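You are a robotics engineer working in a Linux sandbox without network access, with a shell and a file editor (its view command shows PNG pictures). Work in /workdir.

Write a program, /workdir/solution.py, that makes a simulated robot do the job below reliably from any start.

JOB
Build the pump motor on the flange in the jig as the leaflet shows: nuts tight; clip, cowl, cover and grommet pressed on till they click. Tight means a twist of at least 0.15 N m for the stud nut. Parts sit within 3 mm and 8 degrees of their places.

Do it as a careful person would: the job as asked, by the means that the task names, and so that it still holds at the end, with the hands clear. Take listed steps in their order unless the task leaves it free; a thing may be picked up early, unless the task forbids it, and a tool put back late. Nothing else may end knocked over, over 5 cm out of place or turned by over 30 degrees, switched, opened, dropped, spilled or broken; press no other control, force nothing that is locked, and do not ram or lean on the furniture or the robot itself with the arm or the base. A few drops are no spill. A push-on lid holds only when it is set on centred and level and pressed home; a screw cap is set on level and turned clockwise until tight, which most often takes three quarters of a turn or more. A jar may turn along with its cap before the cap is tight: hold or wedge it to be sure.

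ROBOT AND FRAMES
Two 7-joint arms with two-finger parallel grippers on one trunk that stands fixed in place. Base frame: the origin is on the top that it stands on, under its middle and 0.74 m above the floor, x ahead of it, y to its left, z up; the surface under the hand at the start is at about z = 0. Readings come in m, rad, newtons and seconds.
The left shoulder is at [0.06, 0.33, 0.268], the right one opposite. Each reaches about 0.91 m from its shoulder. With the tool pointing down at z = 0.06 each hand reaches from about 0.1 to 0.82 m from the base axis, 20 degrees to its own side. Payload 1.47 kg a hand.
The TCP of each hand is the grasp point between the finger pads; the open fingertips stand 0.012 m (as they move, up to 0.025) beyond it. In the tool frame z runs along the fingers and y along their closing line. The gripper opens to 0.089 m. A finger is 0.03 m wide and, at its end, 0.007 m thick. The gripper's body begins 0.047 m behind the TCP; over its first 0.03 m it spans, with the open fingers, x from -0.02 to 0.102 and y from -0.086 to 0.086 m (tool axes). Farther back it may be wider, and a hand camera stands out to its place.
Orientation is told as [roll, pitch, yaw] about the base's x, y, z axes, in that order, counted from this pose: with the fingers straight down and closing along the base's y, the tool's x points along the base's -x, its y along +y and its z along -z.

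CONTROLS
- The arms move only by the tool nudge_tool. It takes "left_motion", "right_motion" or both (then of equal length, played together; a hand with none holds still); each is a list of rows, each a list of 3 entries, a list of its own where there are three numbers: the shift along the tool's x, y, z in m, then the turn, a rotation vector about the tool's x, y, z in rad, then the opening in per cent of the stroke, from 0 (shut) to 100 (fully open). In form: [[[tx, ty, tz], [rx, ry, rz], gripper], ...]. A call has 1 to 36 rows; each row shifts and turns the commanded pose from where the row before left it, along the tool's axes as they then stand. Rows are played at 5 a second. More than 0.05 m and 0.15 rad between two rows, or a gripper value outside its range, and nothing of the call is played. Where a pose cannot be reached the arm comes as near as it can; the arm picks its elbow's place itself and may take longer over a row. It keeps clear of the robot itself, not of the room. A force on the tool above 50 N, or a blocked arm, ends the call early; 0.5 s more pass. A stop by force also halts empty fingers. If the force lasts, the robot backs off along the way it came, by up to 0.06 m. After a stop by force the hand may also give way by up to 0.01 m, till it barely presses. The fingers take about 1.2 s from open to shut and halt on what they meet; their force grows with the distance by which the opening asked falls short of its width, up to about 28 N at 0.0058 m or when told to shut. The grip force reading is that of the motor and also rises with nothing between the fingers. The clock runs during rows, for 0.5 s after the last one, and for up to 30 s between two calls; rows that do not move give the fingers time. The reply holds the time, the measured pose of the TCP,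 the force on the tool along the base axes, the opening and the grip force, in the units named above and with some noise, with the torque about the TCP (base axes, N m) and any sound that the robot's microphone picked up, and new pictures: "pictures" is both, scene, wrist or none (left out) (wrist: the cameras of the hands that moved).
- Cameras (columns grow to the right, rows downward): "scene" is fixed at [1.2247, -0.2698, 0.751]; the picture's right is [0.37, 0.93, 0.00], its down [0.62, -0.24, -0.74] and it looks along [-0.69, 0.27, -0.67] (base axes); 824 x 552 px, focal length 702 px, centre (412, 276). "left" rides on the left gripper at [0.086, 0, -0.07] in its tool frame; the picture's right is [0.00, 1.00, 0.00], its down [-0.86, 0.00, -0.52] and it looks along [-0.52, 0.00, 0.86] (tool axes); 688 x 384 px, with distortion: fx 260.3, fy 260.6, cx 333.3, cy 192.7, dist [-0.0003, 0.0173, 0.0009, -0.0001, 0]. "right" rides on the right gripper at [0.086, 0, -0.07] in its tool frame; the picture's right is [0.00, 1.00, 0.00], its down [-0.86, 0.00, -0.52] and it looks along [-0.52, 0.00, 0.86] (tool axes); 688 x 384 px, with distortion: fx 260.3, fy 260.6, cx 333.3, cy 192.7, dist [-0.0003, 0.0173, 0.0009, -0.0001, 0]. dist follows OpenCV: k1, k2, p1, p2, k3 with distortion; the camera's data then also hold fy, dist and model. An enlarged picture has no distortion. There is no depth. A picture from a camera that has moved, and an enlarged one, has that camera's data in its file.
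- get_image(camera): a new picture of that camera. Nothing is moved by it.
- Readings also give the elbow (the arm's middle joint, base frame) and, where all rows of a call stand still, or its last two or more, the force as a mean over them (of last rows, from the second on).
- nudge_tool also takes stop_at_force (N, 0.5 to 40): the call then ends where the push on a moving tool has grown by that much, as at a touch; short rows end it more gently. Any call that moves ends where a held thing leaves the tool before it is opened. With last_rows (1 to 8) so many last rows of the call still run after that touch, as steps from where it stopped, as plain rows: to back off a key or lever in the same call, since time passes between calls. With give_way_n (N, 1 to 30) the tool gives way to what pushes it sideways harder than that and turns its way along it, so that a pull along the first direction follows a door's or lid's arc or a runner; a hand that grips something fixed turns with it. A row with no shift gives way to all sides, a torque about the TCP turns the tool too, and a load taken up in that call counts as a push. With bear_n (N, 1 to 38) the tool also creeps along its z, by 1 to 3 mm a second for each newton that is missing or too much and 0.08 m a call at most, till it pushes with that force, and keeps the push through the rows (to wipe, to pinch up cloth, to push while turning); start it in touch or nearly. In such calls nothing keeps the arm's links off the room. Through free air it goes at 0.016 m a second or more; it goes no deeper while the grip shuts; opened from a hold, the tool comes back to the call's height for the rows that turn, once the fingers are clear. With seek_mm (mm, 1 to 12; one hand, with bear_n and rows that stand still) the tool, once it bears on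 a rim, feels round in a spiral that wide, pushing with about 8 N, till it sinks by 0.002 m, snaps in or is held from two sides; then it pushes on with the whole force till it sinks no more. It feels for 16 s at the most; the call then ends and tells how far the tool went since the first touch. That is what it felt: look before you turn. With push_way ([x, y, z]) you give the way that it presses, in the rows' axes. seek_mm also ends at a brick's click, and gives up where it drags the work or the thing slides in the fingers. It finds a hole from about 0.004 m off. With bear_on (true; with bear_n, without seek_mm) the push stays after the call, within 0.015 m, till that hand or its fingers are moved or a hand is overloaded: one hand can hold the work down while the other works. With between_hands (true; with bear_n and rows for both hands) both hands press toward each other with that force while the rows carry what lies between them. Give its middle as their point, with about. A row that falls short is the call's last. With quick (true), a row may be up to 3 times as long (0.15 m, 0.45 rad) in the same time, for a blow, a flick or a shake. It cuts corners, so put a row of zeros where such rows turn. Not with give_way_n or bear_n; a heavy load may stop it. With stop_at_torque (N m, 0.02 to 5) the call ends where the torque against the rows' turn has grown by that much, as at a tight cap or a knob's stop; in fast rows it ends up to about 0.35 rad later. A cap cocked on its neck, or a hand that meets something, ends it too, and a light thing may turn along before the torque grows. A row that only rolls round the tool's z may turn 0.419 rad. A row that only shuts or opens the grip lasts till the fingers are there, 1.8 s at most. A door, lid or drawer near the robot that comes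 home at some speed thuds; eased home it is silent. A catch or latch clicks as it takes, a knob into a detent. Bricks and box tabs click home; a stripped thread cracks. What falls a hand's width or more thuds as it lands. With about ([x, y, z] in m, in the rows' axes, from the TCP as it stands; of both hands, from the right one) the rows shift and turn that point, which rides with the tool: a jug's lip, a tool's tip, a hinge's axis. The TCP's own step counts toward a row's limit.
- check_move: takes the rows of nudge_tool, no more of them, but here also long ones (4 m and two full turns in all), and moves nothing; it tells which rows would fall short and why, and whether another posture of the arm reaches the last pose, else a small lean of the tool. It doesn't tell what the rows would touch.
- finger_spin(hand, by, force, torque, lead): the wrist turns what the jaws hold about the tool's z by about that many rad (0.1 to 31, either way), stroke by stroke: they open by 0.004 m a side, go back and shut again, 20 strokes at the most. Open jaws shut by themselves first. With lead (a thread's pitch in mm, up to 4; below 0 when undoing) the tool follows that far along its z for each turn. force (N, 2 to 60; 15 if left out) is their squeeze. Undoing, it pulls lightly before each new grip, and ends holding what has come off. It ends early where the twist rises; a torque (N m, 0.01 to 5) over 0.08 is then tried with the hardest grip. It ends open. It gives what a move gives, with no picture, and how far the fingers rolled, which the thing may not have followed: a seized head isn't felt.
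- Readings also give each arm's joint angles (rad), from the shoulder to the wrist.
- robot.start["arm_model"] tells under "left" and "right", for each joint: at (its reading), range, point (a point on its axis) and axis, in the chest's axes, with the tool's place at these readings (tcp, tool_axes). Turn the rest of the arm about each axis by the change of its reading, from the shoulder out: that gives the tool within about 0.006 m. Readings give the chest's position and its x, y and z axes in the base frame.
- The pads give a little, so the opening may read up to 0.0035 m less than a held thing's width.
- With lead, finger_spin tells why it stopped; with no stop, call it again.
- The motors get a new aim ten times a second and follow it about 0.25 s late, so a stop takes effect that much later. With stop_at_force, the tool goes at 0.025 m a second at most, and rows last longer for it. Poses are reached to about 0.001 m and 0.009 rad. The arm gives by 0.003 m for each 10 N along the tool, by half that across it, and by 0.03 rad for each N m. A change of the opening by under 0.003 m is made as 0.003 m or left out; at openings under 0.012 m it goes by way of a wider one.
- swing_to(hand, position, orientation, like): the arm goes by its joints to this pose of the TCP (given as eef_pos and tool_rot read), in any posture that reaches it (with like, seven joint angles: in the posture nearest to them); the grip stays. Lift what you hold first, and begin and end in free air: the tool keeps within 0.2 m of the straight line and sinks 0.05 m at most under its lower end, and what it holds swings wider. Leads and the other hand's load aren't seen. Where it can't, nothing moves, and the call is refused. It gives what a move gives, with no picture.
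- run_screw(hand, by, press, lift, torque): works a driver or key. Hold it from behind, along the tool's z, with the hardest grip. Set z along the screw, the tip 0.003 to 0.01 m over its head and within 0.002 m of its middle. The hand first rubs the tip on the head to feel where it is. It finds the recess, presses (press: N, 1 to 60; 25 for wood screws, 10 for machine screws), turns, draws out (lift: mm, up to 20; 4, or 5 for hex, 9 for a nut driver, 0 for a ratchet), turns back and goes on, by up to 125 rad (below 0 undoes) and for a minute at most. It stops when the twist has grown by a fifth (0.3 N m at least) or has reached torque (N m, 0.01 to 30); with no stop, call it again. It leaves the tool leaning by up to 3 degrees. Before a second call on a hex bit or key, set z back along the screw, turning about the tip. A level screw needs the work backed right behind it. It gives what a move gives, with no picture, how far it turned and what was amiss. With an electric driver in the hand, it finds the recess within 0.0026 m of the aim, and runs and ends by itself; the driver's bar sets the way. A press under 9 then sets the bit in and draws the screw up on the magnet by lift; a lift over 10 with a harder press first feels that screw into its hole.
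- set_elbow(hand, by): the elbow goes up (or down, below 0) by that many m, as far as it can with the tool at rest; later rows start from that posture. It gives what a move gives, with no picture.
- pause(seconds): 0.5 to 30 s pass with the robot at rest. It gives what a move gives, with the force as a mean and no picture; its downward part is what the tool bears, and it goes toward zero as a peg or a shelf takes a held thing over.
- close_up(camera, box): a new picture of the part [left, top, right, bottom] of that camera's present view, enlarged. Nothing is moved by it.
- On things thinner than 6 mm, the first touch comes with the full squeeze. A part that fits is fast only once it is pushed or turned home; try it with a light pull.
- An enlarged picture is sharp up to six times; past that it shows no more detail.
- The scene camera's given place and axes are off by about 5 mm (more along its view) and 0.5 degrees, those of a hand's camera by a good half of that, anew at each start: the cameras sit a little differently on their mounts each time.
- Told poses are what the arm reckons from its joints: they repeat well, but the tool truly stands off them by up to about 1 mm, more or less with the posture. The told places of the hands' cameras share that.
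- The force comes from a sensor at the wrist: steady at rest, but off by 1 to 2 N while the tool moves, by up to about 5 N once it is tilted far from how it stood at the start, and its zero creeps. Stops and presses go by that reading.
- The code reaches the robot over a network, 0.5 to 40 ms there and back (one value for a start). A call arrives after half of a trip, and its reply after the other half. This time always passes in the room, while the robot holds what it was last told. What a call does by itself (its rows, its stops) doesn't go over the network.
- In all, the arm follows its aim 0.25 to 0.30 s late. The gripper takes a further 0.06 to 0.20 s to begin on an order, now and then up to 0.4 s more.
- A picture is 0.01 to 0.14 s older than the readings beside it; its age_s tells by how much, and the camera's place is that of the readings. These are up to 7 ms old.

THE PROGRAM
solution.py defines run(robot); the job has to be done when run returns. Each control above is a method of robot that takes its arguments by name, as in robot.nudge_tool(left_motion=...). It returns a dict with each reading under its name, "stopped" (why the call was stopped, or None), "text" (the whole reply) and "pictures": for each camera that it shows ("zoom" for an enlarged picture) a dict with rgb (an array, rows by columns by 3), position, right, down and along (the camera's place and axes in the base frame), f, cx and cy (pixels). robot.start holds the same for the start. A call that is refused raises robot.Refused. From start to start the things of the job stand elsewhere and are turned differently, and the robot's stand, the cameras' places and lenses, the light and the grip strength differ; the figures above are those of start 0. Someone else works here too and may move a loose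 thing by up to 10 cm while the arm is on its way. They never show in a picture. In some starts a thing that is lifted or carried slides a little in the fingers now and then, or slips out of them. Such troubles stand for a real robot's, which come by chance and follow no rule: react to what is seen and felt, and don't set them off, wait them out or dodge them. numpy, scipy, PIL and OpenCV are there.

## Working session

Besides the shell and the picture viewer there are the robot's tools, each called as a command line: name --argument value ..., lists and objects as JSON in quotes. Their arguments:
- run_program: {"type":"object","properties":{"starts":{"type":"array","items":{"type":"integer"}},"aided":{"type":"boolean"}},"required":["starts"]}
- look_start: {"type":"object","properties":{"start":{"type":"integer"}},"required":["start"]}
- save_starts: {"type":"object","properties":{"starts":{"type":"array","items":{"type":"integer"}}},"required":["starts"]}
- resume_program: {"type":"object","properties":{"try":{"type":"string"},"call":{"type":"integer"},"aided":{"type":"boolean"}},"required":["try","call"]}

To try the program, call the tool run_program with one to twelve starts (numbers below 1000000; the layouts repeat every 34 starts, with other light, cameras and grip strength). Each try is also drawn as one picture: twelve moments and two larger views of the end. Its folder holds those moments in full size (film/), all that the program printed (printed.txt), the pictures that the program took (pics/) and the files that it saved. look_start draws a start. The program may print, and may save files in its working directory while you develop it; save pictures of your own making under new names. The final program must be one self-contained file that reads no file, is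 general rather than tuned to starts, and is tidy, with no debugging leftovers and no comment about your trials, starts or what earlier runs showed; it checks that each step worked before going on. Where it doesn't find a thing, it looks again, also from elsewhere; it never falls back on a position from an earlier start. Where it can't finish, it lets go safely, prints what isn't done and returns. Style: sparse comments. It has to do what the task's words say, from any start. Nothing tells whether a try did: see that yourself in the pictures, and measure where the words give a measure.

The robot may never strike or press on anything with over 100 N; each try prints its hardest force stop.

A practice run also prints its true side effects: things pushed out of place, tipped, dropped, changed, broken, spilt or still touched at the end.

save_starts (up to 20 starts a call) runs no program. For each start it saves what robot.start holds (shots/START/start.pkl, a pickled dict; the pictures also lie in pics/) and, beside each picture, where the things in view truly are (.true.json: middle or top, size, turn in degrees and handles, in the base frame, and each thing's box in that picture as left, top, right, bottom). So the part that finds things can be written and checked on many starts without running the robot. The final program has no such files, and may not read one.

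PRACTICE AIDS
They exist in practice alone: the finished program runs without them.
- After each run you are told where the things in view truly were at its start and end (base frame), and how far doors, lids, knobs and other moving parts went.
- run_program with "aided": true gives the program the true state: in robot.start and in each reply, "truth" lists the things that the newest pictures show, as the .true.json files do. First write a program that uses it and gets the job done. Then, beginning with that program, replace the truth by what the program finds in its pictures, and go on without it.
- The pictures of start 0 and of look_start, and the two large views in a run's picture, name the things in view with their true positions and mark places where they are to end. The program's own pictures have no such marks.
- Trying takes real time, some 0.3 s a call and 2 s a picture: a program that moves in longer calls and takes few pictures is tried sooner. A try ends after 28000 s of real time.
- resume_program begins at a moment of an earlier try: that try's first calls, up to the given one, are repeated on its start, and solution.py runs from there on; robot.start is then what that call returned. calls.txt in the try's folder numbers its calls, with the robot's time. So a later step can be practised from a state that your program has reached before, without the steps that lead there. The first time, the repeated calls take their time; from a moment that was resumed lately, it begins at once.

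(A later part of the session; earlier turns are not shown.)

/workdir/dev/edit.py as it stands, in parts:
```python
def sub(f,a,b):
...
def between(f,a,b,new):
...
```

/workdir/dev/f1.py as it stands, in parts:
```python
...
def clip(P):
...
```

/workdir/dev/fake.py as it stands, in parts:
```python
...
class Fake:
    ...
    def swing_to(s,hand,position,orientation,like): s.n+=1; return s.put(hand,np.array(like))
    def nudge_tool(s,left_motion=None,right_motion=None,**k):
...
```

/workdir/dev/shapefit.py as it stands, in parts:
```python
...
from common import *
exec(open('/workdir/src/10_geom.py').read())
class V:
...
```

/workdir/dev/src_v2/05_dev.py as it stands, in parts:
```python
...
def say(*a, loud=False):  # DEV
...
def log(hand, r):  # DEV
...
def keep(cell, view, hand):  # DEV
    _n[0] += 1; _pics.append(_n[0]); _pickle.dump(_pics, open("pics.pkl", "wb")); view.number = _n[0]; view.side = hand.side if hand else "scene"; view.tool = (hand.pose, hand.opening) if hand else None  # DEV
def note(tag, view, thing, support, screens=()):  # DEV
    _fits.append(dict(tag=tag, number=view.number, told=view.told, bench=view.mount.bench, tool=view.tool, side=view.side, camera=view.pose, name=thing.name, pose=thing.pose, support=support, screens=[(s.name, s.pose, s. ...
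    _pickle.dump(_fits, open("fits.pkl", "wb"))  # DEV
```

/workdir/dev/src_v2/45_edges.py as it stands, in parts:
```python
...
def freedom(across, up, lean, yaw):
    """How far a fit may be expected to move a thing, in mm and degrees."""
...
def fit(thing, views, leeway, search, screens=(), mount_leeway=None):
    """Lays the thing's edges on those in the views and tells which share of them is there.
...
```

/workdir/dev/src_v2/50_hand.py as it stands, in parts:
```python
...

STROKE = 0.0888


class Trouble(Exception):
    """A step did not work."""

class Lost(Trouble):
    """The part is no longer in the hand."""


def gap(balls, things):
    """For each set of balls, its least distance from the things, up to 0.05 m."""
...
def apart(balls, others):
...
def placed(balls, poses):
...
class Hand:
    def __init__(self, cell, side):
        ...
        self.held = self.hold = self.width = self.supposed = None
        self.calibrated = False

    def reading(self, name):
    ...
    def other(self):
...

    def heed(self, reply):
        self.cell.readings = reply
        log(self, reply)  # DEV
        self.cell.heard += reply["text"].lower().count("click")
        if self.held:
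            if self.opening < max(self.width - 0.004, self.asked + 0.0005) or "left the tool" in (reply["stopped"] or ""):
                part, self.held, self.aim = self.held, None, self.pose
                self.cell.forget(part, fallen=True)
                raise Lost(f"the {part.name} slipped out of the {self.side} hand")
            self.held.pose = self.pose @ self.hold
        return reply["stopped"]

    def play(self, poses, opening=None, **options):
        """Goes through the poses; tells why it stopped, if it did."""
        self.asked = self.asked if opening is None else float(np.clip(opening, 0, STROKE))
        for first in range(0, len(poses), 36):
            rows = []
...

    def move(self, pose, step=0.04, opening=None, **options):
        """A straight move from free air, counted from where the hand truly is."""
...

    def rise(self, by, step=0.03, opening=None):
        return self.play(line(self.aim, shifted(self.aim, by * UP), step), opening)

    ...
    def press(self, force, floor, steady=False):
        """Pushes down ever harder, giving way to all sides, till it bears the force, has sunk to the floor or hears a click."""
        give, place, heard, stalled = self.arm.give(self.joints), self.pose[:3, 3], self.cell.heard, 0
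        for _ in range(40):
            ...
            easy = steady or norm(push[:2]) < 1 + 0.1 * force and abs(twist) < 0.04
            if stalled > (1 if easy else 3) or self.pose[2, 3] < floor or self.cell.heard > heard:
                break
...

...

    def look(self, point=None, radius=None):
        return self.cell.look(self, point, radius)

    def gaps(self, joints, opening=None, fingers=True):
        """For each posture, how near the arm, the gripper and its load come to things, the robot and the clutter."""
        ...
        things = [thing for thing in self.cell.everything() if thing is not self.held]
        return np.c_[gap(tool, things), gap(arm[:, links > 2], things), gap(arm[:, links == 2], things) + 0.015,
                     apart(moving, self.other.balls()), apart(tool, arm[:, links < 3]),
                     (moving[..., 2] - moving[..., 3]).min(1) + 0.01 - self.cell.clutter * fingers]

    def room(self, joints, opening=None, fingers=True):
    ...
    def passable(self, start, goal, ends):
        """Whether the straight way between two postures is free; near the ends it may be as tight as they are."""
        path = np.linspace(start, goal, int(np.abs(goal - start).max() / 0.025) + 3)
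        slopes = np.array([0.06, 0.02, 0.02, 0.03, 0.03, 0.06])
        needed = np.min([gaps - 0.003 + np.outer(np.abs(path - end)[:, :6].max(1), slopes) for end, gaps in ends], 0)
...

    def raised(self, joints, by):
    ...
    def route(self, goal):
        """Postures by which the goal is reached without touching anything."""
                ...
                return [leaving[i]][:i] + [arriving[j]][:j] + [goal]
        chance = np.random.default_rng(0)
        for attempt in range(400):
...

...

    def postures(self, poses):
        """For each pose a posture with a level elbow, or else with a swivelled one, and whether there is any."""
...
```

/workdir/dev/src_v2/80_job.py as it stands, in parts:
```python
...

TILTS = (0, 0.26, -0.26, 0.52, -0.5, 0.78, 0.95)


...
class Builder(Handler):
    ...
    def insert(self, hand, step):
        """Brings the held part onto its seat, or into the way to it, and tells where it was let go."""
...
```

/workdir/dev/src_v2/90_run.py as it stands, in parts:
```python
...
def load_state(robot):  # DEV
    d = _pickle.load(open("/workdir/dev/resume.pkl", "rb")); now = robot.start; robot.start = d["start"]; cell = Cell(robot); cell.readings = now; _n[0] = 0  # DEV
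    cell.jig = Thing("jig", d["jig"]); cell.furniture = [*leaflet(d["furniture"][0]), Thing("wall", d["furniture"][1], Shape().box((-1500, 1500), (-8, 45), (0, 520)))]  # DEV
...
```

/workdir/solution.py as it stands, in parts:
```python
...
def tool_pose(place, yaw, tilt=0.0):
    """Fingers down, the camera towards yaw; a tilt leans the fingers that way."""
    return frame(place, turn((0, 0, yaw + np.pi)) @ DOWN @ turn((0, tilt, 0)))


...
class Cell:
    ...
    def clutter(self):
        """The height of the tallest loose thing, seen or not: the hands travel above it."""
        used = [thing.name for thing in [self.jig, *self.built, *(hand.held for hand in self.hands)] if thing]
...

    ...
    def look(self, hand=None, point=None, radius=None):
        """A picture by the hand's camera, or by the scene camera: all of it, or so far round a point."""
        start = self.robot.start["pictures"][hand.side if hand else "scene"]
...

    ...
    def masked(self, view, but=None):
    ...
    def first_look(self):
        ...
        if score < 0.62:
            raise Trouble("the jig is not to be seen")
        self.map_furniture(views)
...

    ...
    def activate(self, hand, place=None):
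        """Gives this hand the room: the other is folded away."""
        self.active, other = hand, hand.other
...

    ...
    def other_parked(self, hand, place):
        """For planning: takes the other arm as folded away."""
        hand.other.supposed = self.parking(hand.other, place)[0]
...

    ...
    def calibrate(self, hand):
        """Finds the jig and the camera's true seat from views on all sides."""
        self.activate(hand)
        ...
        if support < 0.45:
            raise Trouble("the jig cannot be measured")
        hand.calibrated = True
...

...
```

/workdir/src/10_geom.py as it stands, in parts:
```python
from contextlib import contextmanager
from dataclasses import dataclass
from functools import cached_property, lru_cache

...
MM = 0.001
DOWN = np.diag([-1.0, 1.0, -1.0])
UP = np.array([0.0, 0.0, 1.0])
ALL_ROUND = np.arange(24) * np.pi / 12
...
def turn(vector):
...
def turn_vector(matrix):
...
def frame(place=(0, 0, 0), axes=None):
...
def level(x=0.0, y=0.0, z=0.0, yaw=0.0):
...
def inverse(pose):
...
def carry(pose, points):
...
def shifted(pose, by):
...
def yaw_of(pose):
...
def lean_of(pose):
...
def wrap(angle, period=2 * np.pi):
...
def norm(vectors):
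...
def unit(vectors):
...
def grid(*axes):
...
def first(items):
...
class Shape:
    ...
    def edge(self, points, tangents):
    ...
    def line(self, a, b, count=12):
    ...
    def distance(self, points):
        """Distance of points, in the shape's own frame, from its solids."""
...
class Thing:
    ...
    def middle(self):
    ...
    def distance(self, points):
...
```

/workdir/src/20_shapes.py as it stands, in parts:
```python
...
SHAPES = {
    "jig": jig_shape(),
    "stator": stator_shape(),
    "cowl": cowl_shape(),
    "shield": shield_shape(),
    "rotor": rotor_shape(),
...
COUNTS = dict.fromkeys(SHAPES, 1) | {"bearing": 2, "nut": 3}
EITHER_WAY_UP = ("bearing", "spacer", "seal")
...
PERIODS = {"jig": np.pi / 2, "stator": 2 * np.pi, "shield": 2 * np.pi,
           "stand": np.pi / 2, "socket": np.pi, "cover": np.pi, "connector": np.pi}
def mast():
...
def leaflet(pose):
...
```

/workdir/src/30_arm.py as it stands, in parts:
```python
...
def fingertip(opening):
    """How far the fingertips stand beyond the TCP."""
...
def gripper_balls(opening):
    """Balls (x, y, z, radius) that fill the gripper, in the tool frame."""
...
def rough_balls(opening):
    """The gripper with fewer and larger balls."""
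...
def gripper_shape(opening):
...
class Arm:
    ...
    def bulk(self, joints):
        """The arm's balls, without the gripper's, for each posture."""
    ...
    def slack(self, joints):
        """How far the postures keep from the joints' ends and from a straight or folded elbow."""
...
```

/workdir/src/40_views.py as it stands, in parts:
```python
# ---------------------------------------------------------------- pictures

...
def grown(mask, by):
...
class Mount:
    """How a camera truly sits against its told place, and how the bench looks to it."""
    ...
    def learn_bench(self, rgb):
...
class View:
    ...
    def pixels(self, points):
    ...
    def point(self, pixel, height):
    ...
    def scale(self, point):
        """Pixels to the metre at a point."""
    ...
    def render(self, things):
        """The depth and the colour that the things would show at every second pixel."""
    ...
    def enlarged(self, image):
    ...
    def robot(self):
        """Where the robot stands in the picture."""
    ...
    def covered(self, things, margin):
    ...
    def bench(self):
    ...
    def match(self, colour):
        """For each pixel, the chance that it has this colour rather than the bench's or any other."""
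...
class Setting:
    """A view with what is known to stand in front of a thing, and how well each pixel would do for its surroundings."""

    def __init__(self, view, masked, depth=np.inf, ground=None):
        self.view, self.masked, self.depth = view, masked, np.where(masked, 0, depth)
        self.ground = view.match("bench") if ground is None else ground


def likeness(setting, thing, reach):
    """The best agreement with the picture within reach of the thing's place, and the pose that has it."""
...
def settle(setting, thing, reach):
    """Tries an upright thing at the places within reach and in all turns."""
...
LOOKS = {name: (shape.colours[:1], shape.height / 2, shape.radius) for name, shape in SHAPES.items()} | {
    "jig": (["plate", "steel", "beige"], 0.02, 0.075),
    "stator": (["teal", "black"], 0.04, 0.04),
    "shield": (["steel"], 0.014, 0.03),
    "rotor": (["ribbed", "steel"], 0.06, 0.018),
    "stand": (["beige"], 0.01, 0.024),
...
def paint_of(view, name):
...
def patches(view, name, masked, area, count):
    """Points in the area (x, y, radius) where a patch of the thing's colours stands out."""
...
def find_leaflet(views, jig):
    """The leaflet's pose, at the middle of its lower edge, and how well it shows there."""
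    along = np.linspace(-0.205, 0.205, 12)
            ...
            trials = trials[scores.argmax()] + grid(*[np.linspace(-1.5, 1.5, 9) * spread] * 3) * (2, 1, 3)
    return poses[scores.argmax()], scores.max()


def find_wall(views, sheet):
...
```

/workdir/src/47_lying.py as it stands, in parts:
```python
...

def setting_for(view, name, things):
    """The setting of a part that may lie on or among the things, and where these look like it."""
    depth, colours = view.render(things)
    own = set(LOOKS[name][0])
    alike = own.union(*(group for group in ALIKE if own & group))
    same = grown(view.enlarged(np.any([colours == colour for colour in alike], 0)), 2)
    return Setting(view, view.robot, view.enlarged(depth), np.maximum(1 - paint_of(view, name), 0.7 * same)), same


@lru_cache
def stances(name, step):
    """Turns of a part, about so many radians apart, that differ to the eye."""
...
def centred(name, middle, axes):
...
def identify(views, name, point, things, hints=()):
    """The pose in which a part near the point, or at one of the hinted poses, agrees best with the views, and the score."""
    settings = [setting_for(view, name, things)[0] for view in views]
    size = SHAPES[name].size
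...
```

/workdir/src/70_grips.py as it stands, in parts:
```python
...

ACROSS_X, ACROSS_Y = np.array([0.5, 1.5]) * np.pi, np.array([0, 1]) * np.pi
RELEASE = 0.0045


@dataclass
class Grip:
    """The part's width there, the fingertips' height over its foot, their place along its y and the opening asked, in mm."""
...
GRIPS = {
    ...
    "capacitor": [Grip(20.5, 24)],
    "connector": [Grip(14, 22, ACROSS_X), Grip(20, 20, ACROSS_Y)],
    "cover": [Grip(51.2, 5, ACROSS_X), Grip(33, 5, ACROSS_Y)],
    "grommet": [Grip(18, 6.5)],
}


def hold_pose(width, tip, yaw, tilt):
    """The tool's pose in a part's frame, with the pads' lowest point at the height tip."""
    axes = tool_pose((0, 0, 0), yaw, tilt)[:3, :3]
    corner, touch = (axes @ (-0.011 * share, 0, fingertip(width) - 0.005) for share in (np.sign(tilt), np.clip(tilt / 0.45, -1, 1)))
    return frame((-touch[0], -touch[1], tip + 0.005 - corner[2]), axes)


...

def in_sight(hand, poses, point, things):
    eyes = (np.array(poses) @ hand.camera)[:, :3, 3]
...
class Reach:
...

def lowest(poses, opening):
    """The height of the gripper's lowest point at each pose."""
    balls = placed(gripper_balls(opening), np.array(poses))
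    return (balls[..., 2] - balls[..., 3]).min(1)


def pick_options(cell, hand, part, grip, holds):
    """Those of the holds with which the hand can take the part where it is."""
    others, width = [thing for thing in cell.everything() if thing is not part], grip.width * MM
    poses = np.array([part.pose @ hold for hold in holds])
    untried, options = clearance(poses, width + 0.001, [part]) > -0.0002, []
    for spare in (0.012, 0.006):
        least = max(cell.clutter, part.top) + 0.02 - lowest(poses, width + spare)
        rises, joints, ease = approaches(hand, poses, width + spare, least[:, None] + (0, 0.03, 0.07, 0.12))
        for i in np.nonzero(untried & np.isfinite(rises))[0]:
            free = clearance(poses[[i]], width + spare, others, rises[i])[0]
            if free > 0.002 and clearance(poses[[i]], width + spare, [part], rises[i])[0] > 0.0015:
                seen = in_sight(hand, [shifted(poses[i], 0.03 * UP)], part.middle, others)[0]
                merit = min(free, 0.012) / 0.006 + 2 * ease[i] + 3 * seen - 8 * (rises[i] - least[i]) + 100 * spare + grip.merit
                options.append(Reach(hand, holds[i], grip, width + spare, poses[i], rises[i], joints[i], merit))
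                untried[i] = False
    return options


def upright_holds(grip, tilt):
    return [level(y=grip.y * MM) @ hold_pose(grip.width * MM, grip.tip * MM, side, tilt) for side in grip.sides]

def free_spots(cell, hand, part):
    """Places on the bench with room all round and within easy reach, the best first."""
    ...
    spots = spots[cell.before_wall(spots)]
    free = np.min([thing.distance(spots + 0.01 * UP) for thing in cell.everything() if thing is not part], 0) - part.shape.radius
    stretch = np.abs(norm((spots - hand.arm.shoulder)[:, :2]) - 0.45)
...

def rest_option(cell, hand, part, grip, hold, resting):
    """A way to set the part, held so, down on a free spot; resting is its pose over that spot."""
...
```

View /workdir/pics/m.png

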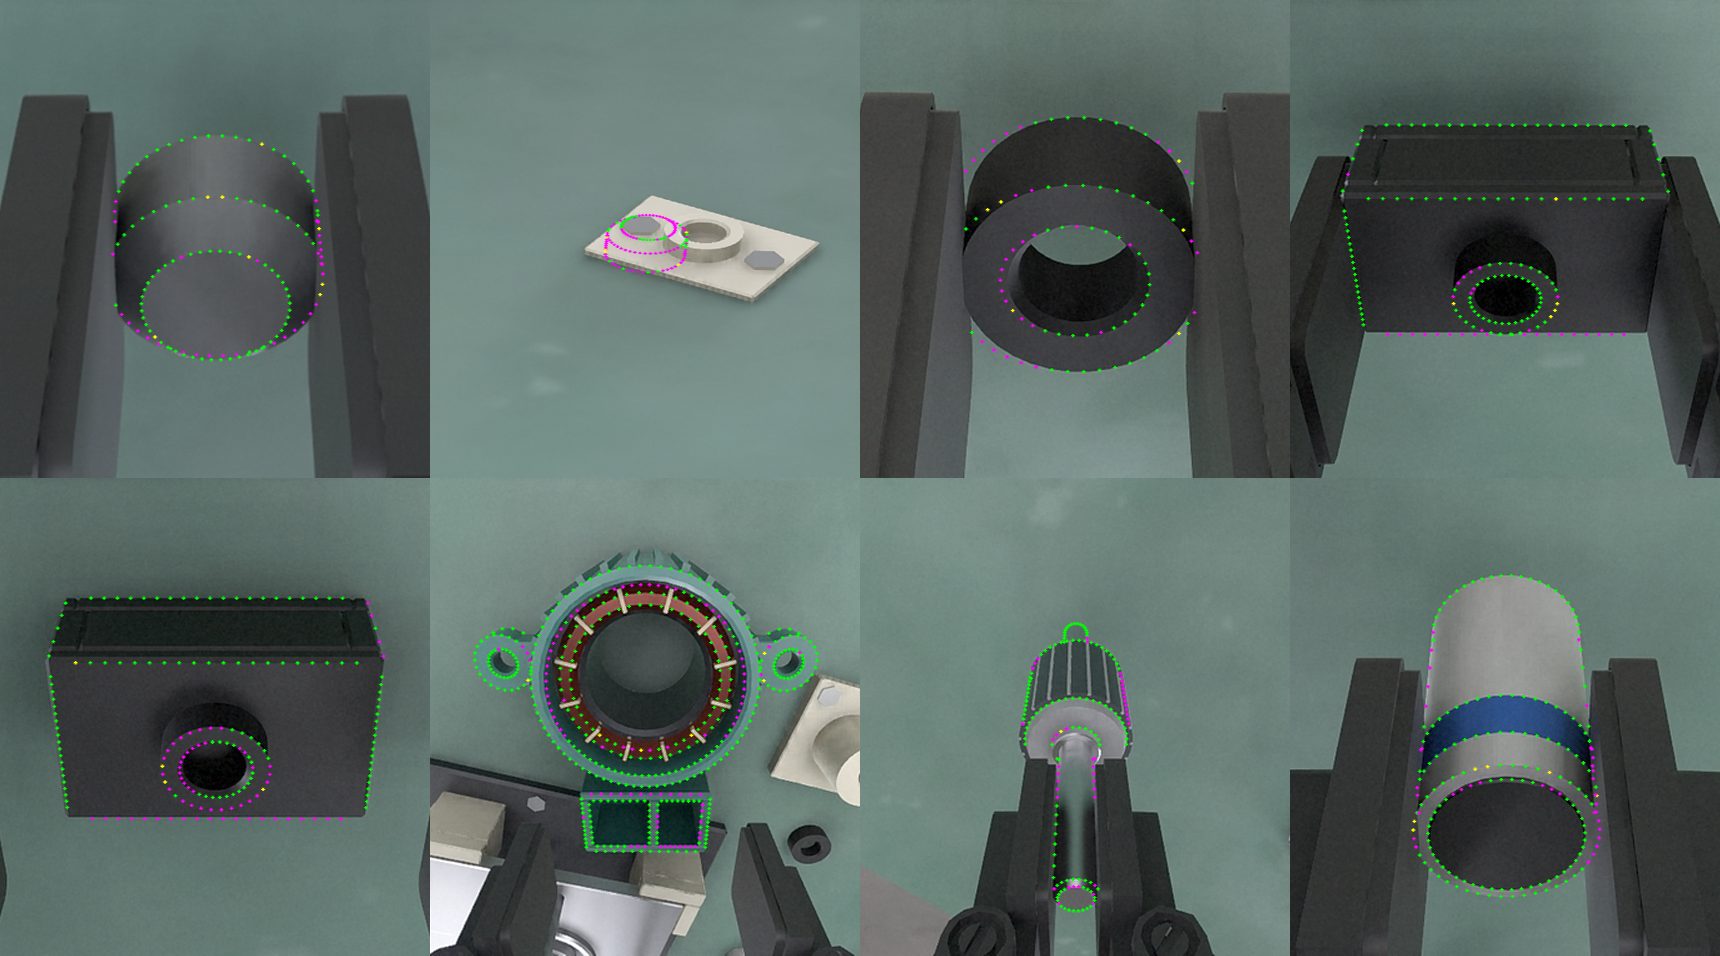

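```bash
cd /workdir; cat > /tmp/e3.py <<'E'
import sys; sys.path.insert(0,'/workdir/dev')
from edit import *
sub('10_geom.py','from contextlib import contextmanager\nfrom dataclasses import dataclass\n','import re\nfrom contextlib import contextmanager, suppress\nfrom dataclasses import dataclass, replace\n')
# ---- hand
sub('50_hand.py','''STROKE = 0.0888
''','''STROKE = 0.0888
RELEASE = 0.0045
''')
sub('70_grips.py','RELEASE = 0.0045\n','')
sub('50_hand.py','''class Lost(Trouble):
    """The part is no longer in the hand."""


''','')
sub('50_hand.py','''        self.calibrated = False
''','''        self.calibrated, self.shunned = False, []
''')
between('50_hand.py','    def heed(self, reply):','    def play(','''    def heed(self, reply):
        self.cell.readings = reply
        log(self, reply)  # DEV
        self.cell.listen(reply)
        if self.held:
            self.held.pose = self.pose @ self.hold
            if self.opening < max(0.4 * self.width, self.asked + 0.0008) or "left the tool" in (reply["stopped"] or ""):
                part, self.held, self.aim = self.held, None, self.pose
                self.cell.forget(part)
                self.grip(self.width + RELEASE)
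                raise Trouble(f"the {part.name} slipped out of the {self.side} hand")
        return reply["stopped"]

''')
between('50_hand.py','        for first in range(0, len(poses), 36):','    def move(','''        for begin in range(0, len(poses), 36):
            rows = []
            for pose in poses[begin:begin + 36]:
                step, self.aim = inverse(self.aim) @ pose, pose
                rows.append([step[:3, 3].tolist(), turn_vector(step[:3, :3]).tolist(), 100 * self.asked / STROKE])
            rows = sabotage(self, rows, options)  # DEV
            stopped = self.heed(self.robot.nudge_tool(**{f"{self.side}_motion": rows}, **options))
            if stopped:
                self.aim = self.pose
                return stopped
        return None

''')
between('50_hand.py','    def move(','    def rise(','''    def move(self, *poses, step=0.04, **options):
        """Straight moves from free air, counted from where the hand truly is."""
        if norm(self.aim[:3, 3] - self.pose[:3, 3]) > 0.0006:
            self.aim = self.pose
        stopped = self.play([pose for ends in zip([self.aim, *poses], poses) for pose in line(*ends, step)], **options)
        if stopped:
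            raise Trouble(f"the {self.side} hand met something on its way")

''')
sub('50_hand.py','''    def rise(self, by, step=0.03, opening=None):
        return self.play(line(self.aim, shifted(self.aim, by * UP), step), opening)''','''    def rise(self, by, step=0.03):
        self.play(line(self.aim, shifted(self.aim, by * UP), step))''')
sub('50_hand.py','''self.pose[:3, 3], self.cell.heard, 0''','''self.pose[:3, 3], len(self.cell.sounds), 0''')
sub('50_hand.py','''or self.cell.heard > heard:''','''or self.cell.clicked(heard):''')
sub('50_hand.py','''    def look(self, point=None, radius=None):
        return self.cell.look(self, point, radius)

''','')
sub('50_hand.py','''        return np.c_[gap(tool, things), gap(arm[:, links > 2], things), gap(arm[:, links == 2], things) + 0.015,
                     apart(moving, self.other.balls()), apart(tool, arm[:, links < 3]),
                     (moving[..., 2] - moving[..., 3]).min(1) + 0.01 - self.cell.clutter * fingers]
''','''        shunned = [np.abs(np.atleast_2d(joints) - posture)[:, :6].max(1) / 4 - 0.025 for posture in self.shunned]
        return np.c_[gap(tool, things), gap(arm[:, links > 2], things), gap(arm[:, links == 2], things) + 0.015,
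                     apart(moving, self.other.balls()), apart(tool, arm[:, links < 3]),
                     (moving[..., 2] - moving[..., 3]).min(1) + 0.01 - self.cell.clutter * fingers,
                     np.min([np.ones(len(arm)), *shunned], 0)]
''')
sub('50_hand.py','slopes = np.array([0.06, 0.02, 0.02, 0.03, 0.03, 0.06])','slopes = np.array([0.06, 0.02, 0.02, 0.03, 0.03, 0.06, 0.02])')
between('50_hand.py','        chance = np.random.default_rng(0)','    def postures(','''        chance = self.cell.chance
        for attempt in range(400):
            early, late = leaving[chance.integers(len(leaving))], arriving[chance.integers(len(arriving))]
            via = early + (late - early) * chance.random(7) + chance.normal(0, 0.2 + attempt / 800, 7) * (1, 1, 1, 1, 0.4, 0.6, 1)
            via[1] -= 0.5 * chance.random()
            upright = not self.held or self.arm.poses(via)[0, 2, 2] < -0.4
            if upright and self.arm.slack(via) > 0.1 and self.passable(early, via, ends) and self.passable(via, late, ends):
                return [step for step in (early, via, late) if step is not start and step is not goal] + [goal]
        self.shunned.append(goal)
        raise Trouble(f"the {self.side} arm finds no free way")

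    def swing(self, goal, splits=3):
        """Goes straight to a posture, in halves where the tool would bow out or the robot refuses."""
        start = self.joints
        path = self.arm.poses(np.linspace(start, goal, 9))
        bow = norm(path[:, :3, 3] - np.linspace(path[0, :3, 3], path[-1, :3, 3], 9)).max()
        if bow < 0.12 or not splits:
            angles = Rotation.from_matrix(path[-1, :3, :3] @ DOWN).as_euler("xyz")
            with suppress(self.robot.Refused):
                _n[0] += 1  # DEV
                reply = self.robot.swing_to(hand=self.side, position=path[-1, :3, 3].tolist(),
                                            orientation=angles.tolist(), like=goal.tolist())
                _n[0] -= 1  # DEV
                self.aim = path[-1]
                if self.heed(reply):
                    self.aim = self.pose
                    self.shunned.append(self.joints)
                    raise Trouble(f"the {self.side} arm met something on its way")
                return
            say("refused", goal)  # DEV
        if not splits:
            self.shunned.append(goal)
            raise Trouble(f"the {self.side} arm cannot swing there")
        self.swing((start + goal) / 2, splits - 1)
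        self.swing(goal, splits - 1)

    def travel(self, goal):
        if np.abs(goal - self.joints).max() > 0.004:
            for joints in self.route(goal):
                self.swing(joints)

''')
# ---- lying
between('47_lying.py','def setting_for','@lru_cache','''def setting_for(view, name, things):
    """The setting of a part that may lie on or among the things; what looks like it there is masked."""
    depth, colours = view.render(things)
    own = set(LOOKS[name][0])
    alike = own.union(*(group for group in ALIKE if own & group))
    same = grown(view.enlarged(np.any([colours == colour for colour in alike], 0)), 2)
    ground = np.where(grown(view.enlarged(np.isfinite(depth)), 2), 1 - paint_of(view, name), view.match("bench"))
    return Setting(view, view.robot | same, np.where(view.robot, 0, view.enlarged(depth)), np.maximum(ground, 0.7 * same))


''')
sub('47_lying.py','[setting_for(view, name, things)[0] for view in views]','[setting_for(view, name, things) for view in views]')
sub('40_views.py','''    def __init__(self, view, masked, depth=np.inf, ground=None):
        self.view, self.masked, self.depth = view, masked, np.where(masked, 0, depth)
''','''    def __init__(self, view, masked, depth=None, ground=None):
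        self.view, self.masked = view, masked
        self.depth = np.where(masked, 0, np.inf) if depth is None else depth
''')
open('/workdir/src/05_dev.py','a').write('''_drops = {}  # DEV
def sabotage(hand, rows, options):  # DEV
    return rows  # DEV
''')
E
python3 /tmp/e3.py; cat > src/60_cell.py <<'E'
# ---------------------------------------------------------------- the bench and what is on it

SURE = 0.33


def tool_pose(place, yaw, tilt=0.0):
    """Fingers down, the camera towards yaw; a tilt leans the fingers that way."""
    return frame(place, turn((0, 0, yaw + np.pi)) @ DOWN @ turn((0, tilt, 0)))


def heading(way):
    return np.arctan2(way[1], way[0])


def in_sight(hand, poses, point, things):
    eyes = (np.array(poses) @ hand.camera)[:, :3, 3]
    sight = eyes[:, None] + (point - eyes)[:, None] * np.linspace(0.3, 0.95, 16)[:, None]
    return gap(np.concatenate([sight, 0 * sight[..., :1]], -1), things) > 0.003


class Cell:
    def __init__(self, robot):
        self.robot, self.readings, self.sounds = robot, robot.start, []
        self.scene, self.chance = Mount(robot.start["pictures"]["scene"]), np.random.default_rng(0)
        self.hands = [Hand(self, side) for side in ("left", "right")]
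        self.mast, self.furniture, self.jig, self.active = mast(), [], None, None
        self.loose, self.built, self.lost = [], [], []

    def listen(self, reply):
        self.sounds += re.findall("snap|click|pop", " ".join(re.findall("heard:.*", reply["text"])))

    def clicked(self, since):
        return any(sound != "pop" for sound in self.sounds[since:])

    def standing(self, but=None):
        left_out = [but, None, *(hand.held for hand in self.hands)]
        return [thing for thing in [self.jig, *self.built, *self.loose] if thing not in left_out]

    def everything(self, but=None):
        return [*self.mast, *self.furniture, *self.standing(but)]

    @property
    def clutter(self):
        """The height of the tallest loose thing, seen or not: the hands travel above it."""
        used = [thing.name for thing in [self.jig, *self.built, *(hand.held for hand in self.hands)] if thing]
        return max(shape.height for name, shape in SHAPES.items() if used.count(name) < COUNTS[name])

    def forget(self, part):
        """Takes a part off the map, to be looked for where it last was."""
        self.loose.remove(part)
        self.lost.append(part)

    def ready(self):
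        return sorted((hand for hand in self.hands if hand.calibrated), key=lambda hand: hand is not self.active)

    def look(self, hand=None, point=None, radius=None):
        """A picture by the hand's camera, or by the scene camera: all of it, or so far round a point."""
        camera, mount = (hand.side, hand.mount) if hand else ("scene", self.scene)
        whole = View(self.robot.start["pictures"][camera], mount)
        if hand:
            whole.told = hand.pose @ hand.camera
        centre, half = whole.size / 2, whole.size / 2
        if point is not None:
            way = unit(point - whole.eye) @ whole.pose[:3, :3]
            half = half * np.clip(radius * whole.scale(point) / max(way[2], 0.5) / half[1], 1 / 6, 1)
            centre = np.clip(whole.pixels(point), half, whole.size - half)
        reply = self.robot.close_up(camera=camera, box=[int(round(x)) for x in (*(centre - half), *(centre + half))])
        self.listen(reply)
        view = View(reply["pictures"]["zoom"], mount)
        view.screens = list(self.mast)
        view.balls = np.vstack([each.balls() for each in self.hands if each is not hand])
        if hand:
            view.screens.append(Thing("gripper", hand.pose, gripper_shape(hand.opening)))
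            view.balls = np.vstack([view.balls, hand.arm.bulk(hand.joints)[0, hand.arm.links < 2]])
        keep(self, view, hand)  # DEV
        return view

    def look_at(self, hand, thing, margin=0.006):
        return self.look(hand, thing.middle, thing.size + margin)

    def on_bench(self, view, but=None):
        """The setting of a thing that stands free on the bench."""
        return Setting(view, view.robot | view.covered(self.standing(but), 1) | view.covered(self.furniture[:2], 4))

    # ------------------------------------------------------------ sharing the room

    def before_wall(self, points):
        return carry(inverse(self.furniture[2].pose), points)[..., 1] < 0

    def parking(self, hand, away_from):
        """Postures on the arm's own side that keep it far from the jig and from a place, the best first."""
        column = np.array([(*place[:2], z, 0.0) for place in (self.jig.place, away_from) for z in (0.15, 0.3, 0.45)])
        side, foot = np.sign(hand.arm.shoulder[1]), hand.arm.shoulder * (1, 1, 0)
        poses = [tool_pose(foot + (reach * np.cos(a), reach * np.sin(a), 0.37), a + roll)
                 for a in side * np.arange(-0.3, 2.0, 0.15) for reach in (0.22, 0.27, 0.34) for roll in (1.57, -1.57)]
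        joints, good = hand.postures(poses)
        joints = np.vstack([hand.joints, joints[good]])
        tools = hand.arm.poses(joints)
        balls = np.concatenate([hand.arm.bulk(joints)[:, hand.arm.links > 2], placed(rough_balls(STROKE), tools)], 1)
        merit = np.minimum(apart(balls, column), 0.3) + 8 * np.minimum(hand.room(joints, STROKE), 0.025)
        merit -= 0.015 * np.abs(joints - hand.joints).max(1) + 0.02 * (np.arange(len(joints)) > 0)
        merit -= (side * tools[:, 1, 3] < 0.2) | (tools[:, 2, 3] < 0.3)
        return joints[np.argsort(-merit)[:6]]

    def park(self, hand, away_from):
        for joints in self.parking(hand, away_from):
            with suppress(Trouble):
                return hand.travel(joints)

    def activate(self, hand, place):
        """Gives this hand the room: the other is folded away."""
        self.park(hand.other, place)
        self.active = hand

    @contextmanager
    def other_parked(self, hand, place):
        """For planning: takes the other arm as folded away."""
        hand.other.supposed = self.parking(hand.other, place)[0]
        try:
            yield
        finally:
            hand.other.supposed = None

    def visit(self, hand, poses, place):
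        """Takes the open hand to each of the poses round a place that it can get to."""
        with self.other_parked(hand, place):
            joints, good = hand.postures(poses)
            joints = joints[good & (hand.room(joints, STROKE) > 0.012)]
        order = np.argsort(joints[:, 6])
        for goal in joints[order[::-1] if hand.joints[6] > 0 else order]:
            self.activate(hand, place)
            try:
                hand.travel(goal)
            except Trouble:
                continue
            if hand.opening < 0.07:
                hand.grip(STROKE)
            yield hand

    # ------------------------------------------------------------ getting to know the place

    def first_look(self):
        """Finds the jig roughly; where it does not show, the hands rise and turn to look about."""
        views = []
        for rise, roll in ((0, 0), (0.19, 0), (0, 2.1), (0, 2.1)):
            for hand in self.hands if rise or roll else []:
                goal = hand.raised(hand.joints, rise)
                goal[6] = np.clip(wrap(goal[6] + roll), -2.9, 2.9)
                with suppress(Trouble):
                    hand.swing(goal)
            latest = [self.look(hand) for hand in (None, *self.hands)]
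            views += latest
            found = [item for view in latest for item in spot(Setting(view, view.robot), "jig", np.array([0.45, 0, 0.5]))]
            score, jig = max(found, key=first, default=(0, None))
            say("first look", score, jig and jig.place)  # DEV
            if score > 0.62:
                self.jig = jig
                return views
        raise Trouble("the jig is not to be seen")

    def map_furniture(self, views):
        sheet = find_leaflet(views, self.jig)
        self.furniture = [*leaflet(sheet), find_wall(views, sheet)]
        say("leaflet", sheet[:2, 3], np.degrees(yaw_of(sheet)), "wall", (inverse(sheet) @ self.furniture[2].pose)[1, 3])  # DEV

    def calibrate(self, hand, back):
        """Finds the jig and the camera's true seat from views on all sides."""
        outward = heading(self.jig.place - hand.arm.shoulder)
        poses = [tool_pose(self.jig.place, outward + roll) @ frame((x, y, z - back))
                 for roll, x, y, z in ((0.6, 0, 0.04, 0), (1.9, -0.02, -0.04, 0), (3.14, 0, 0, -0.055),
                                       (-1.9, 0.02, 0.04, 0), (-0.6, 0, -0.04, 0))]
        close, wide = [], []
        for _ in self.visit(hand, poses, self.jig.place):
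            close.append(self.look(hand, self.jig.place + 0.05 * UP, 0.08))
            wide.append(self.look(hand))
        if len(close) < 3:
            return wide
        hand.mount.learn_bench(np.vstack([view.rgb for view in wide]))
        jig, hand.mount.pose = Thing("jig", self.jig.pose), frame()
        if not hand.other.calibrated:
            jig = max((settle(Setting(view, view.robot), jig, 0.025) for view in wide), key=first)[1]
        for search in (0.008, 0.002):
            support = fit(jig, close, freedom(5, 0.05, 0.01, 3), search, mount_leeway=freedom(3, 3, 0.4, 0.4))
            if not hand.other.calibrated:
                turned = [Thing("jig", jig.pose @ level(yaw=i * np.pi / 2)) for i in range(4)]
                jig = max(turned, key=lambda trial: fit(trial, close, freedom(1, 0.05, 0.01, 0.5), 0))
        say("calibrated", hand.side, len(close), support, jig.place / MM, np.degrees(yaw_of(jig.pose)), hand.mount.pose[:3, 3] / MM, turn_vector(hand.mount.pose[:3, :3]) / MM)  # DEV
        if support > 0.45:
            self.jig, hand.calibrated = jig, True
        return wide

    def get_to_know(self):
        views = self.first_look()
        self.map_furniture(views)
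        for back in (0.175, 0.21, 0.25):
            for hand in sorted(self.hands, key=lambda hand: -norm(hand.arm.shoulder - self.jig.place)):
                if not hand.calibrated:
                    views += self.calibrate(hand, back)
                    self.map_furniture(views)
        if not self.ready():
            raise Trouble("the jig cannot be measured")
        for hand in self.lookouts():
            self.scan(hand)
            if not self.missing():
                break
        say("survey", self.missing(), loud=True)  # DEV

    # ------------------------------------------------------------ finding the parts

    def missing(self):
        known = [thing.name for thing in [self.jig, *self.built, *self.loose]]
        return [name for name in SHAPES if known.count(name) < COUNTS[name]]

    @property
    def area(self):
        return np.r_[self.jig.place[:2], 0.68]

    def lookouts(self, near=None):
        """Brings a camera to one place after another; None stands for the scene camera."""
        yield self.active
        rings = [(self.jig.place, radius) for radius in (0, 0.22, 0.38)]
        for place, radius in rings if near is None else [(near * (1, 1, 0), 0), *rings]:
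            for hand in self.ready()[:2 if radius else 1]:
                turns = ALL_ROUND[2::3 if radius else 6] + heading(place - hand.arm.shoulder)
                poses = [tool_pose(place + (radius * np.cos(a), radius * np.sin(a), 0.3 - radius / 5), a + np.pi * (radius < 0.3))
                         for a in turns]
                yield from self.visit(hand, poses, place)
                yield None

    def confirm(self, hand, thing, reach):
        """Looks closely at a thing, corrects its pose and tells whether it is there."""
        view, others = self.look_at(hand, thing, reach + 0.004), self.standing(thing)
        if thing.stands:
            setting, leeway, sure = self.on_bench(view, thing), freedom(5, 0.4, 0.01, 5), SURE
        else:
            setting, leeway, sure = setting_for(view, thing.name, others), freedom(1.5, 0.4, 1, 1), 0.5 * SURE
        trials = [Thing(thing.name, thing.pose), Thing(thing.name, likeness(setting, thing, reach)[1])]
        scores = [fit(trial, [view], leeway, search, others) * likeness(setting, trial, 0)[0]
                  for trial, search in zip(trials, (reach, 0.003))]
        note("confirm", view, trials[np.argmax(scores)], max(scores), others)  # DEV
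        say("  confirm", thing.name, np.round(scores, 2), trials[np.argmax(scores)].place / MM, "moved", (trials[np.argmax(scores)].place - thing.place) / MM)  # DEV
        if max(scores) > sure:
            thing.pose = trials[np.argmax(scores)].pose
        return max(scores) > sure

    def scan(self, hand):
        """Adds the missing things that this camera sees standing on the bench."""
        setting = self.on_bench(self.look(hand))
        found = [item for name in self.missing() for item in spot(setting, name, self.area, COUNTS[name] + 3)]
        for score, thing in sorted(found, key=first, reverse=True):
            free = all(other.distance(thing.middle[None])[0] > 0.004 for other in self.standing())
            if score > 0.45 and free and self.before_wall(thing.place) and thing.name in self.missing():
                say("  try", thing.name, round(score, 2))  # DEV
                if self.confirm(hand, thing, 0.006):
                    self.loose.append(thing)

    def viewpoints(self, hand, point):
        """Up to three poses from which the hand sees the point well, from different sides."""
        poses = np.array([tool_pose(point, yaw, tilt) @ frame((0.015, 0, -back)) for yaw in ALL_ROUND[::2] + self.chance.random()
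                          for tilt in (0, -0.25, 0.45, 0.85) for back in (0.09, 0.14, 0.2, 0.27)])
        with self.other_parked(hand, point):
            joints, good = hand.postures(poses)
            good[good] = hand.room(joints[good], STROKE) > 0.016
        ways = (poses @ hand.camera)[:, :3, 3] - point
        merit = in_sight(hand, poses, point, self.everything()) - 3 * norm(ways) - 0.05 * np.abs(joints - hand.joints).max(1)
        spread, chosen = np.full(len(poses), 0.8), []
        while len(chosen) < 3 and (good & (spread > 0.2)).any():
            chosen.append(np.argmax(merit + spread - 9 * ~(good & (spread > 0.2))))
            spread = np.minimum(spread, norm(unit(ways) - unit(ways[chosen[-1]])))
        return poses[chosen]

    def examine(self, name, point, reach, hints=()):
        """Looks at a place from several sides, and adds the part to the map if it lies there, in whichever way."""
        views = []
        for hand in self.ready():
            poses = self.viewpoints(hand, point)
            if len(poses) > 1 and len(views) < 2:
                views = [self.look(hand, point, SHAPES[name].size + reach) for _ in self.visit(hand, poses, point)]
        if len(views) < 2:
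            return False
        score, part = identify(views, name, point, self.standing(), hints)
        say("examine", name, point / MM, "score", score, part.middle / MM, "lean", np.degrees(lean_of(part.pose)), "bottom", part.bottom / MM, loud=True)  # DEV
        for view in views: note("examine", view, part, score, self.standing(), dict(point=point, hints=hints, things=[(t.name, t.pose) for t in self.standing()]))  # DEV
        if score < 0.7 * SURE or any(other.name == name and norm(other.middle - part.middle) < 0.007 for other in self.standing()):
            return False
        if name in EITHER_WAY_UP and part.pose[2, 2] < 0:
            part = centred(name, part.middle, part.pose[:3, :3] @ DOWN)
        if lean_of(part.pose) < 0.08 and part.bottom < 0.0025:
            part.pose = level(*part.place[:2], 0, yaw_of(part.pose))
        self.loose.append(part)
        return True

    def hunt(self, name, near=None):
        """Looks for a part that has fallen or been moved, first near a point, till it is found."""
        tried = []
        for hand in self.lookouts(near):
            view, things = self.look(hand), self.standing()
            setting = setting_for(view, name, things)
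            points = patches(view, name, setting.masked | view.covered(self.furniture[:2], 4), self.area, 6)
            found = [glimpse([setting], name, landing(view, point, name, things), 0.6 * SHAPES[name].size) for point in points]
            say("  hunt", name, [(round(float(s), 2), *(t.middle / MM).round().astype(int).tolist()) for s, t in sorted(found, key=first, reverse=True)[:4]])  # DEV
            for score, thing in sorted(found, key=first, reverse=True)[:2]:
                fresh = sum(norm(thing.middle - point) < 0.025 for point in tried) < 1 + (score > 0.65)
                if score > 0.42 and fresh and self.before_wall(thing.middle) and len(tried) < 12:
                    tried.append(thing.middle)
                    if self.examine(name, thing.middle, 0.022):
                        return
E
cat > /tmp/e4.py <<'E'
import sys; sys.path.insert(0,'/workdir/dev')
from edit import *
sub('40_views.py','return poses[scores.argmax()], scores.max()','return poses[scores.argmax()]')
sub('40_views.py','''at the middle of its lower edge, and how well it shows there."""''','''at the middle of its lower edge."""''')
sub('05_dev.py','def note(tag, view, thing, support, screens=()):','def note(tag, view, thing, support, screens=(), more={}):')
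sub('05_dev.py','_fits.append(dict(tag=tag,','_fits.append(dict(more, tag=tag,')
between('70_grips.py','def in_sight(','@dataclass\nclass Reach','')
sub('70_grips.py','''    "connector": [Grip(14, 22, ACROSS_X), Grip(20, 20, ACROSS_Y)],''','''    "connector": [Grip(14, 22, ACROSS_X), Grip(20, 20, ACROSS_Y)],''')
sub('70_grips.py','''    "grommet": [Grip(18, 6.5)],
}
''','''    "grommet": [Grip(18, 6.5)],
}
# For parts that lie anyhow; the height is that at which the pads meet them.
WAISTS = {name: [replace(grip, tip=SHAPES[name].height / 2 / MM) for grip in grips] for name, grips in GRIPS.items()} | {
    "stator": [Grip(62, 30), Grip(62, 14, merit=-1), Grip(62, 48, merit=-1)],
    "rotor": [Grip(32.4, 59), Grip(9.6, 96, merit=-3)],
    "shield": [Grip(60, 9)],
    "nut": [Grip(22.2, 9)],
}
''')
between('70_grips.py','def lowest(','def upright_holds','''def lowest(poses, opening):
    """The height of the gripper's lowest point at each pose."""
    balls, heights = gripper_balls(opening), np.array(poses)[:, 2]
    return (heights[:, :3] @ balls[:, :3].T - balls[:, 3]).min(1) + heights[:, 3]


def pick_options(cell, hand, part, grip, holds):
    """Those of the holds with which the hand can take the part where it is."""
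    others, width, poses = cell.everything(part), grip.width * MM, part.pose @ np.array(holds)
    untried, options = clearance(poses, width + 0.001, [part]) > -0.0002, []
    for spare in (0.012, 0.006):
        least = max(cell.clutter, part.top) + 0.02 - lowest(poses, width + spare)
        rises, joints, ease = approaches(hand, poses, width + spare, least[:, None] + (0, 0.03, 0.07, 0.12))
        for i in np.nonzero(untried & np.isfinite(rises))[0]:
            free = clearance(poses[[i]], width + spare, others, rises[i])[0]
            if free > spare / 6 and clearance(poses[[i]], width + spare, [part], rises[i])[0] > 0.0015:
                seen = in_sight(hand, [shifted(poses[i], 0.03 * UP)], part.middle, others)[0]
                merit = min(free, 0.012) / 0.006 + 2 * ease[i] + 3 * seen - 8 * (rises[i] - least[i]) + 100 * spare + grip.merit
                options.append(Reach(hand, holds[i], grip, width + spare, poses[i], rises[i], joints[i], merit))
                untried[i] = False
    return options


''')
sub('70_grips.py','''def free_spots(''','''def resting(part, holds, width):
    """For each hold, the tool's pose over a spot where it lets the part go as upright as it can, and how far from upright that is."""
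    hull = part.shape.hull
    foot = np.abs(hull[hull[:, 2] < 0.0005, :2]).max(0).min()
    sway = 0.6 * np.arctan2(foot, part.shape.height / 2)
    axes = holds[:, :3, 1] * np.where((np.cross(UP, holds[:, :3, 2]) * holds[:, :3, 1]).sum(1) < 0, -1, 1)[:, None]
    poses, leans = holds.copy(), np.full(len(holds), np.inf)
    for lean in (np.pi, 2.3, np.pi / 2, 1.35, sway, sway / 2, 0):
        swings = Rotation.from_rotvec(lean * axes).as_matrix()
        trial = holds.copy()
        trial[:, :3] = swings @ holds[:, :3]
        trial[:, 2, 3] -= (swings[:, 2] @ hull.T).min(1)
        drop = np.maximum(0.0008 - lowest(trial, width), 0)
        trial[:, 2, 3] += drop
        fine = (drop < 0.003) & (trial[:, 2, 2] < -0.4)
        poses[fine], leans[fine] = trial[fine], lean + 30 * drop[fine]
    return poses, leans


def any_holds(part, grip):
    """Holds round the part's waist that suit the way it lies, with their merits: the more upright they can set it down, the better."""
    width = grip.width * MM
    uphill = 0 if part.name in PERIODS else heading(part.pose[2, :3])
    aims = np.array([tool_pose((0, 0, grip.tip * MM), side + uphill, tilt) for side in grip.sides for tilt in np.arange(-24, 24) * np.pi / 24])
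    slopes = (part.pose @ aims)[:, 2]
    aims = aims[(slopes[:, 2] < -0.42) & (np.abs(slopes[:, 1]) < 0.45)]
    offsets = grid((-0.009, -0.004, 0, 0.004, 0.009), (0.003, 0.006, 0.012))
    holds = (aims[:, None] @ np.array([frame((x, 0, deep - fingertip(width))) for x, deep in offsets])).reshape(-1, 4, 4)
    poses, (rests, leans) = part.pose @ holds, resting(part, holds, width)
    merits = np.tile(60 * offsets[:, 1] - 80 * np.abs(offsets[:, 0]), len(aims)) + grip.merit - 4 * leans
    merits += 1.2 * (-poses[:, 2, 2] - rests[:, 2, 2]) - 2 * np.abs(poses[:, 2, 1])
    merits[lowest(poses, width) < 0.001] = -np.inf
    return holds[np.isfinite(merits)], merits[np.isfinite(merits)]


def free_spots(''')
sub('70_grips.py','''for thing in cell.everything() if thing is not part], 0) - part.shape.radius''','''for thing in cell.everything(part)], 0) - part.size''')
between('70_grips.py','def rest_option(',None,'''def rest_option(cell, hand, part, grip, hold):
    """A way to set the part, held so, down on a free spot."""
    others, opening = cell.everything(part), grip.width * MM + 0.012
    rests, leans = resting(part, hold[None], grip.width * MM)
    for spot in free_spots(cell, hand, part) if np.isfinite(leans[0]) else []:
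        poses = np.array([level(*spot, yaw) @ rests[0] for yaw in ALL_ROUND[::2]])
        rises, joints, ease = approaches(hand, poses, opening, cell.clutter + np.array([0.02, 0.05, 0.1]))
        options = []
        for i in np.nonzero(np.isfinite(rises))[0]:
            free = clearance(poses[[i]], opening, others, rises[i])[0]
            if free > 0.006:
                merit = min(free, 0.03) / 0.015 + 4 * ease[i] - 0.5 * np.abs(joints[i] - hand.joints).max()
                options.append(Reach(hand, hold, grip, opening, poses[i], rises[i], joints[i], merit))
        if options:
            return best(options)
    return None


def shift_option(cell, part):
    """A way to take a part, however it lies, and to set it down on a free spot."""
    batches = []
    for grip in WAISTS[part.name]:
        holds, merits = any_holds(part, grip)
        for rank in np.unique(np.floor(merits)):
            chosen = cell.chance.permutation(np.nonzero(np.floor(merits) == rank)[0])[:200]
            batches.append((rank, grip, holds[chosen]))
    if part.stands:
        batches += [(99 - i, grip, upright_holds(grip, tilt)) for i, tilt in enumerate(TILTS) for grip in GRIPS[part.name]]
    for _, grip, holds in sorted(batches, key=first, reverse=True):
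        for hand in cell.ready():
            with cell.other_parked(hand, part.place):
                options = sorted(pick_options(cell, hand, part, grip, holds), key=lambda option: -option.merit)
                for option in options[:4]:
                    if rest_option(cell, hand, part, grip, option.hold):
                        return option
    return None
''')
sub('70_grips.py','''ACROSS_X, ACROSS_Y =''','''TILTS = (0, 0.26, -0.26, 0.52, -0.5, 0.78, 0.95)
ACROSS_X, ACROSS_Y =''')
E
python3 /tmp/e4.py
```

```text
(no output)
```

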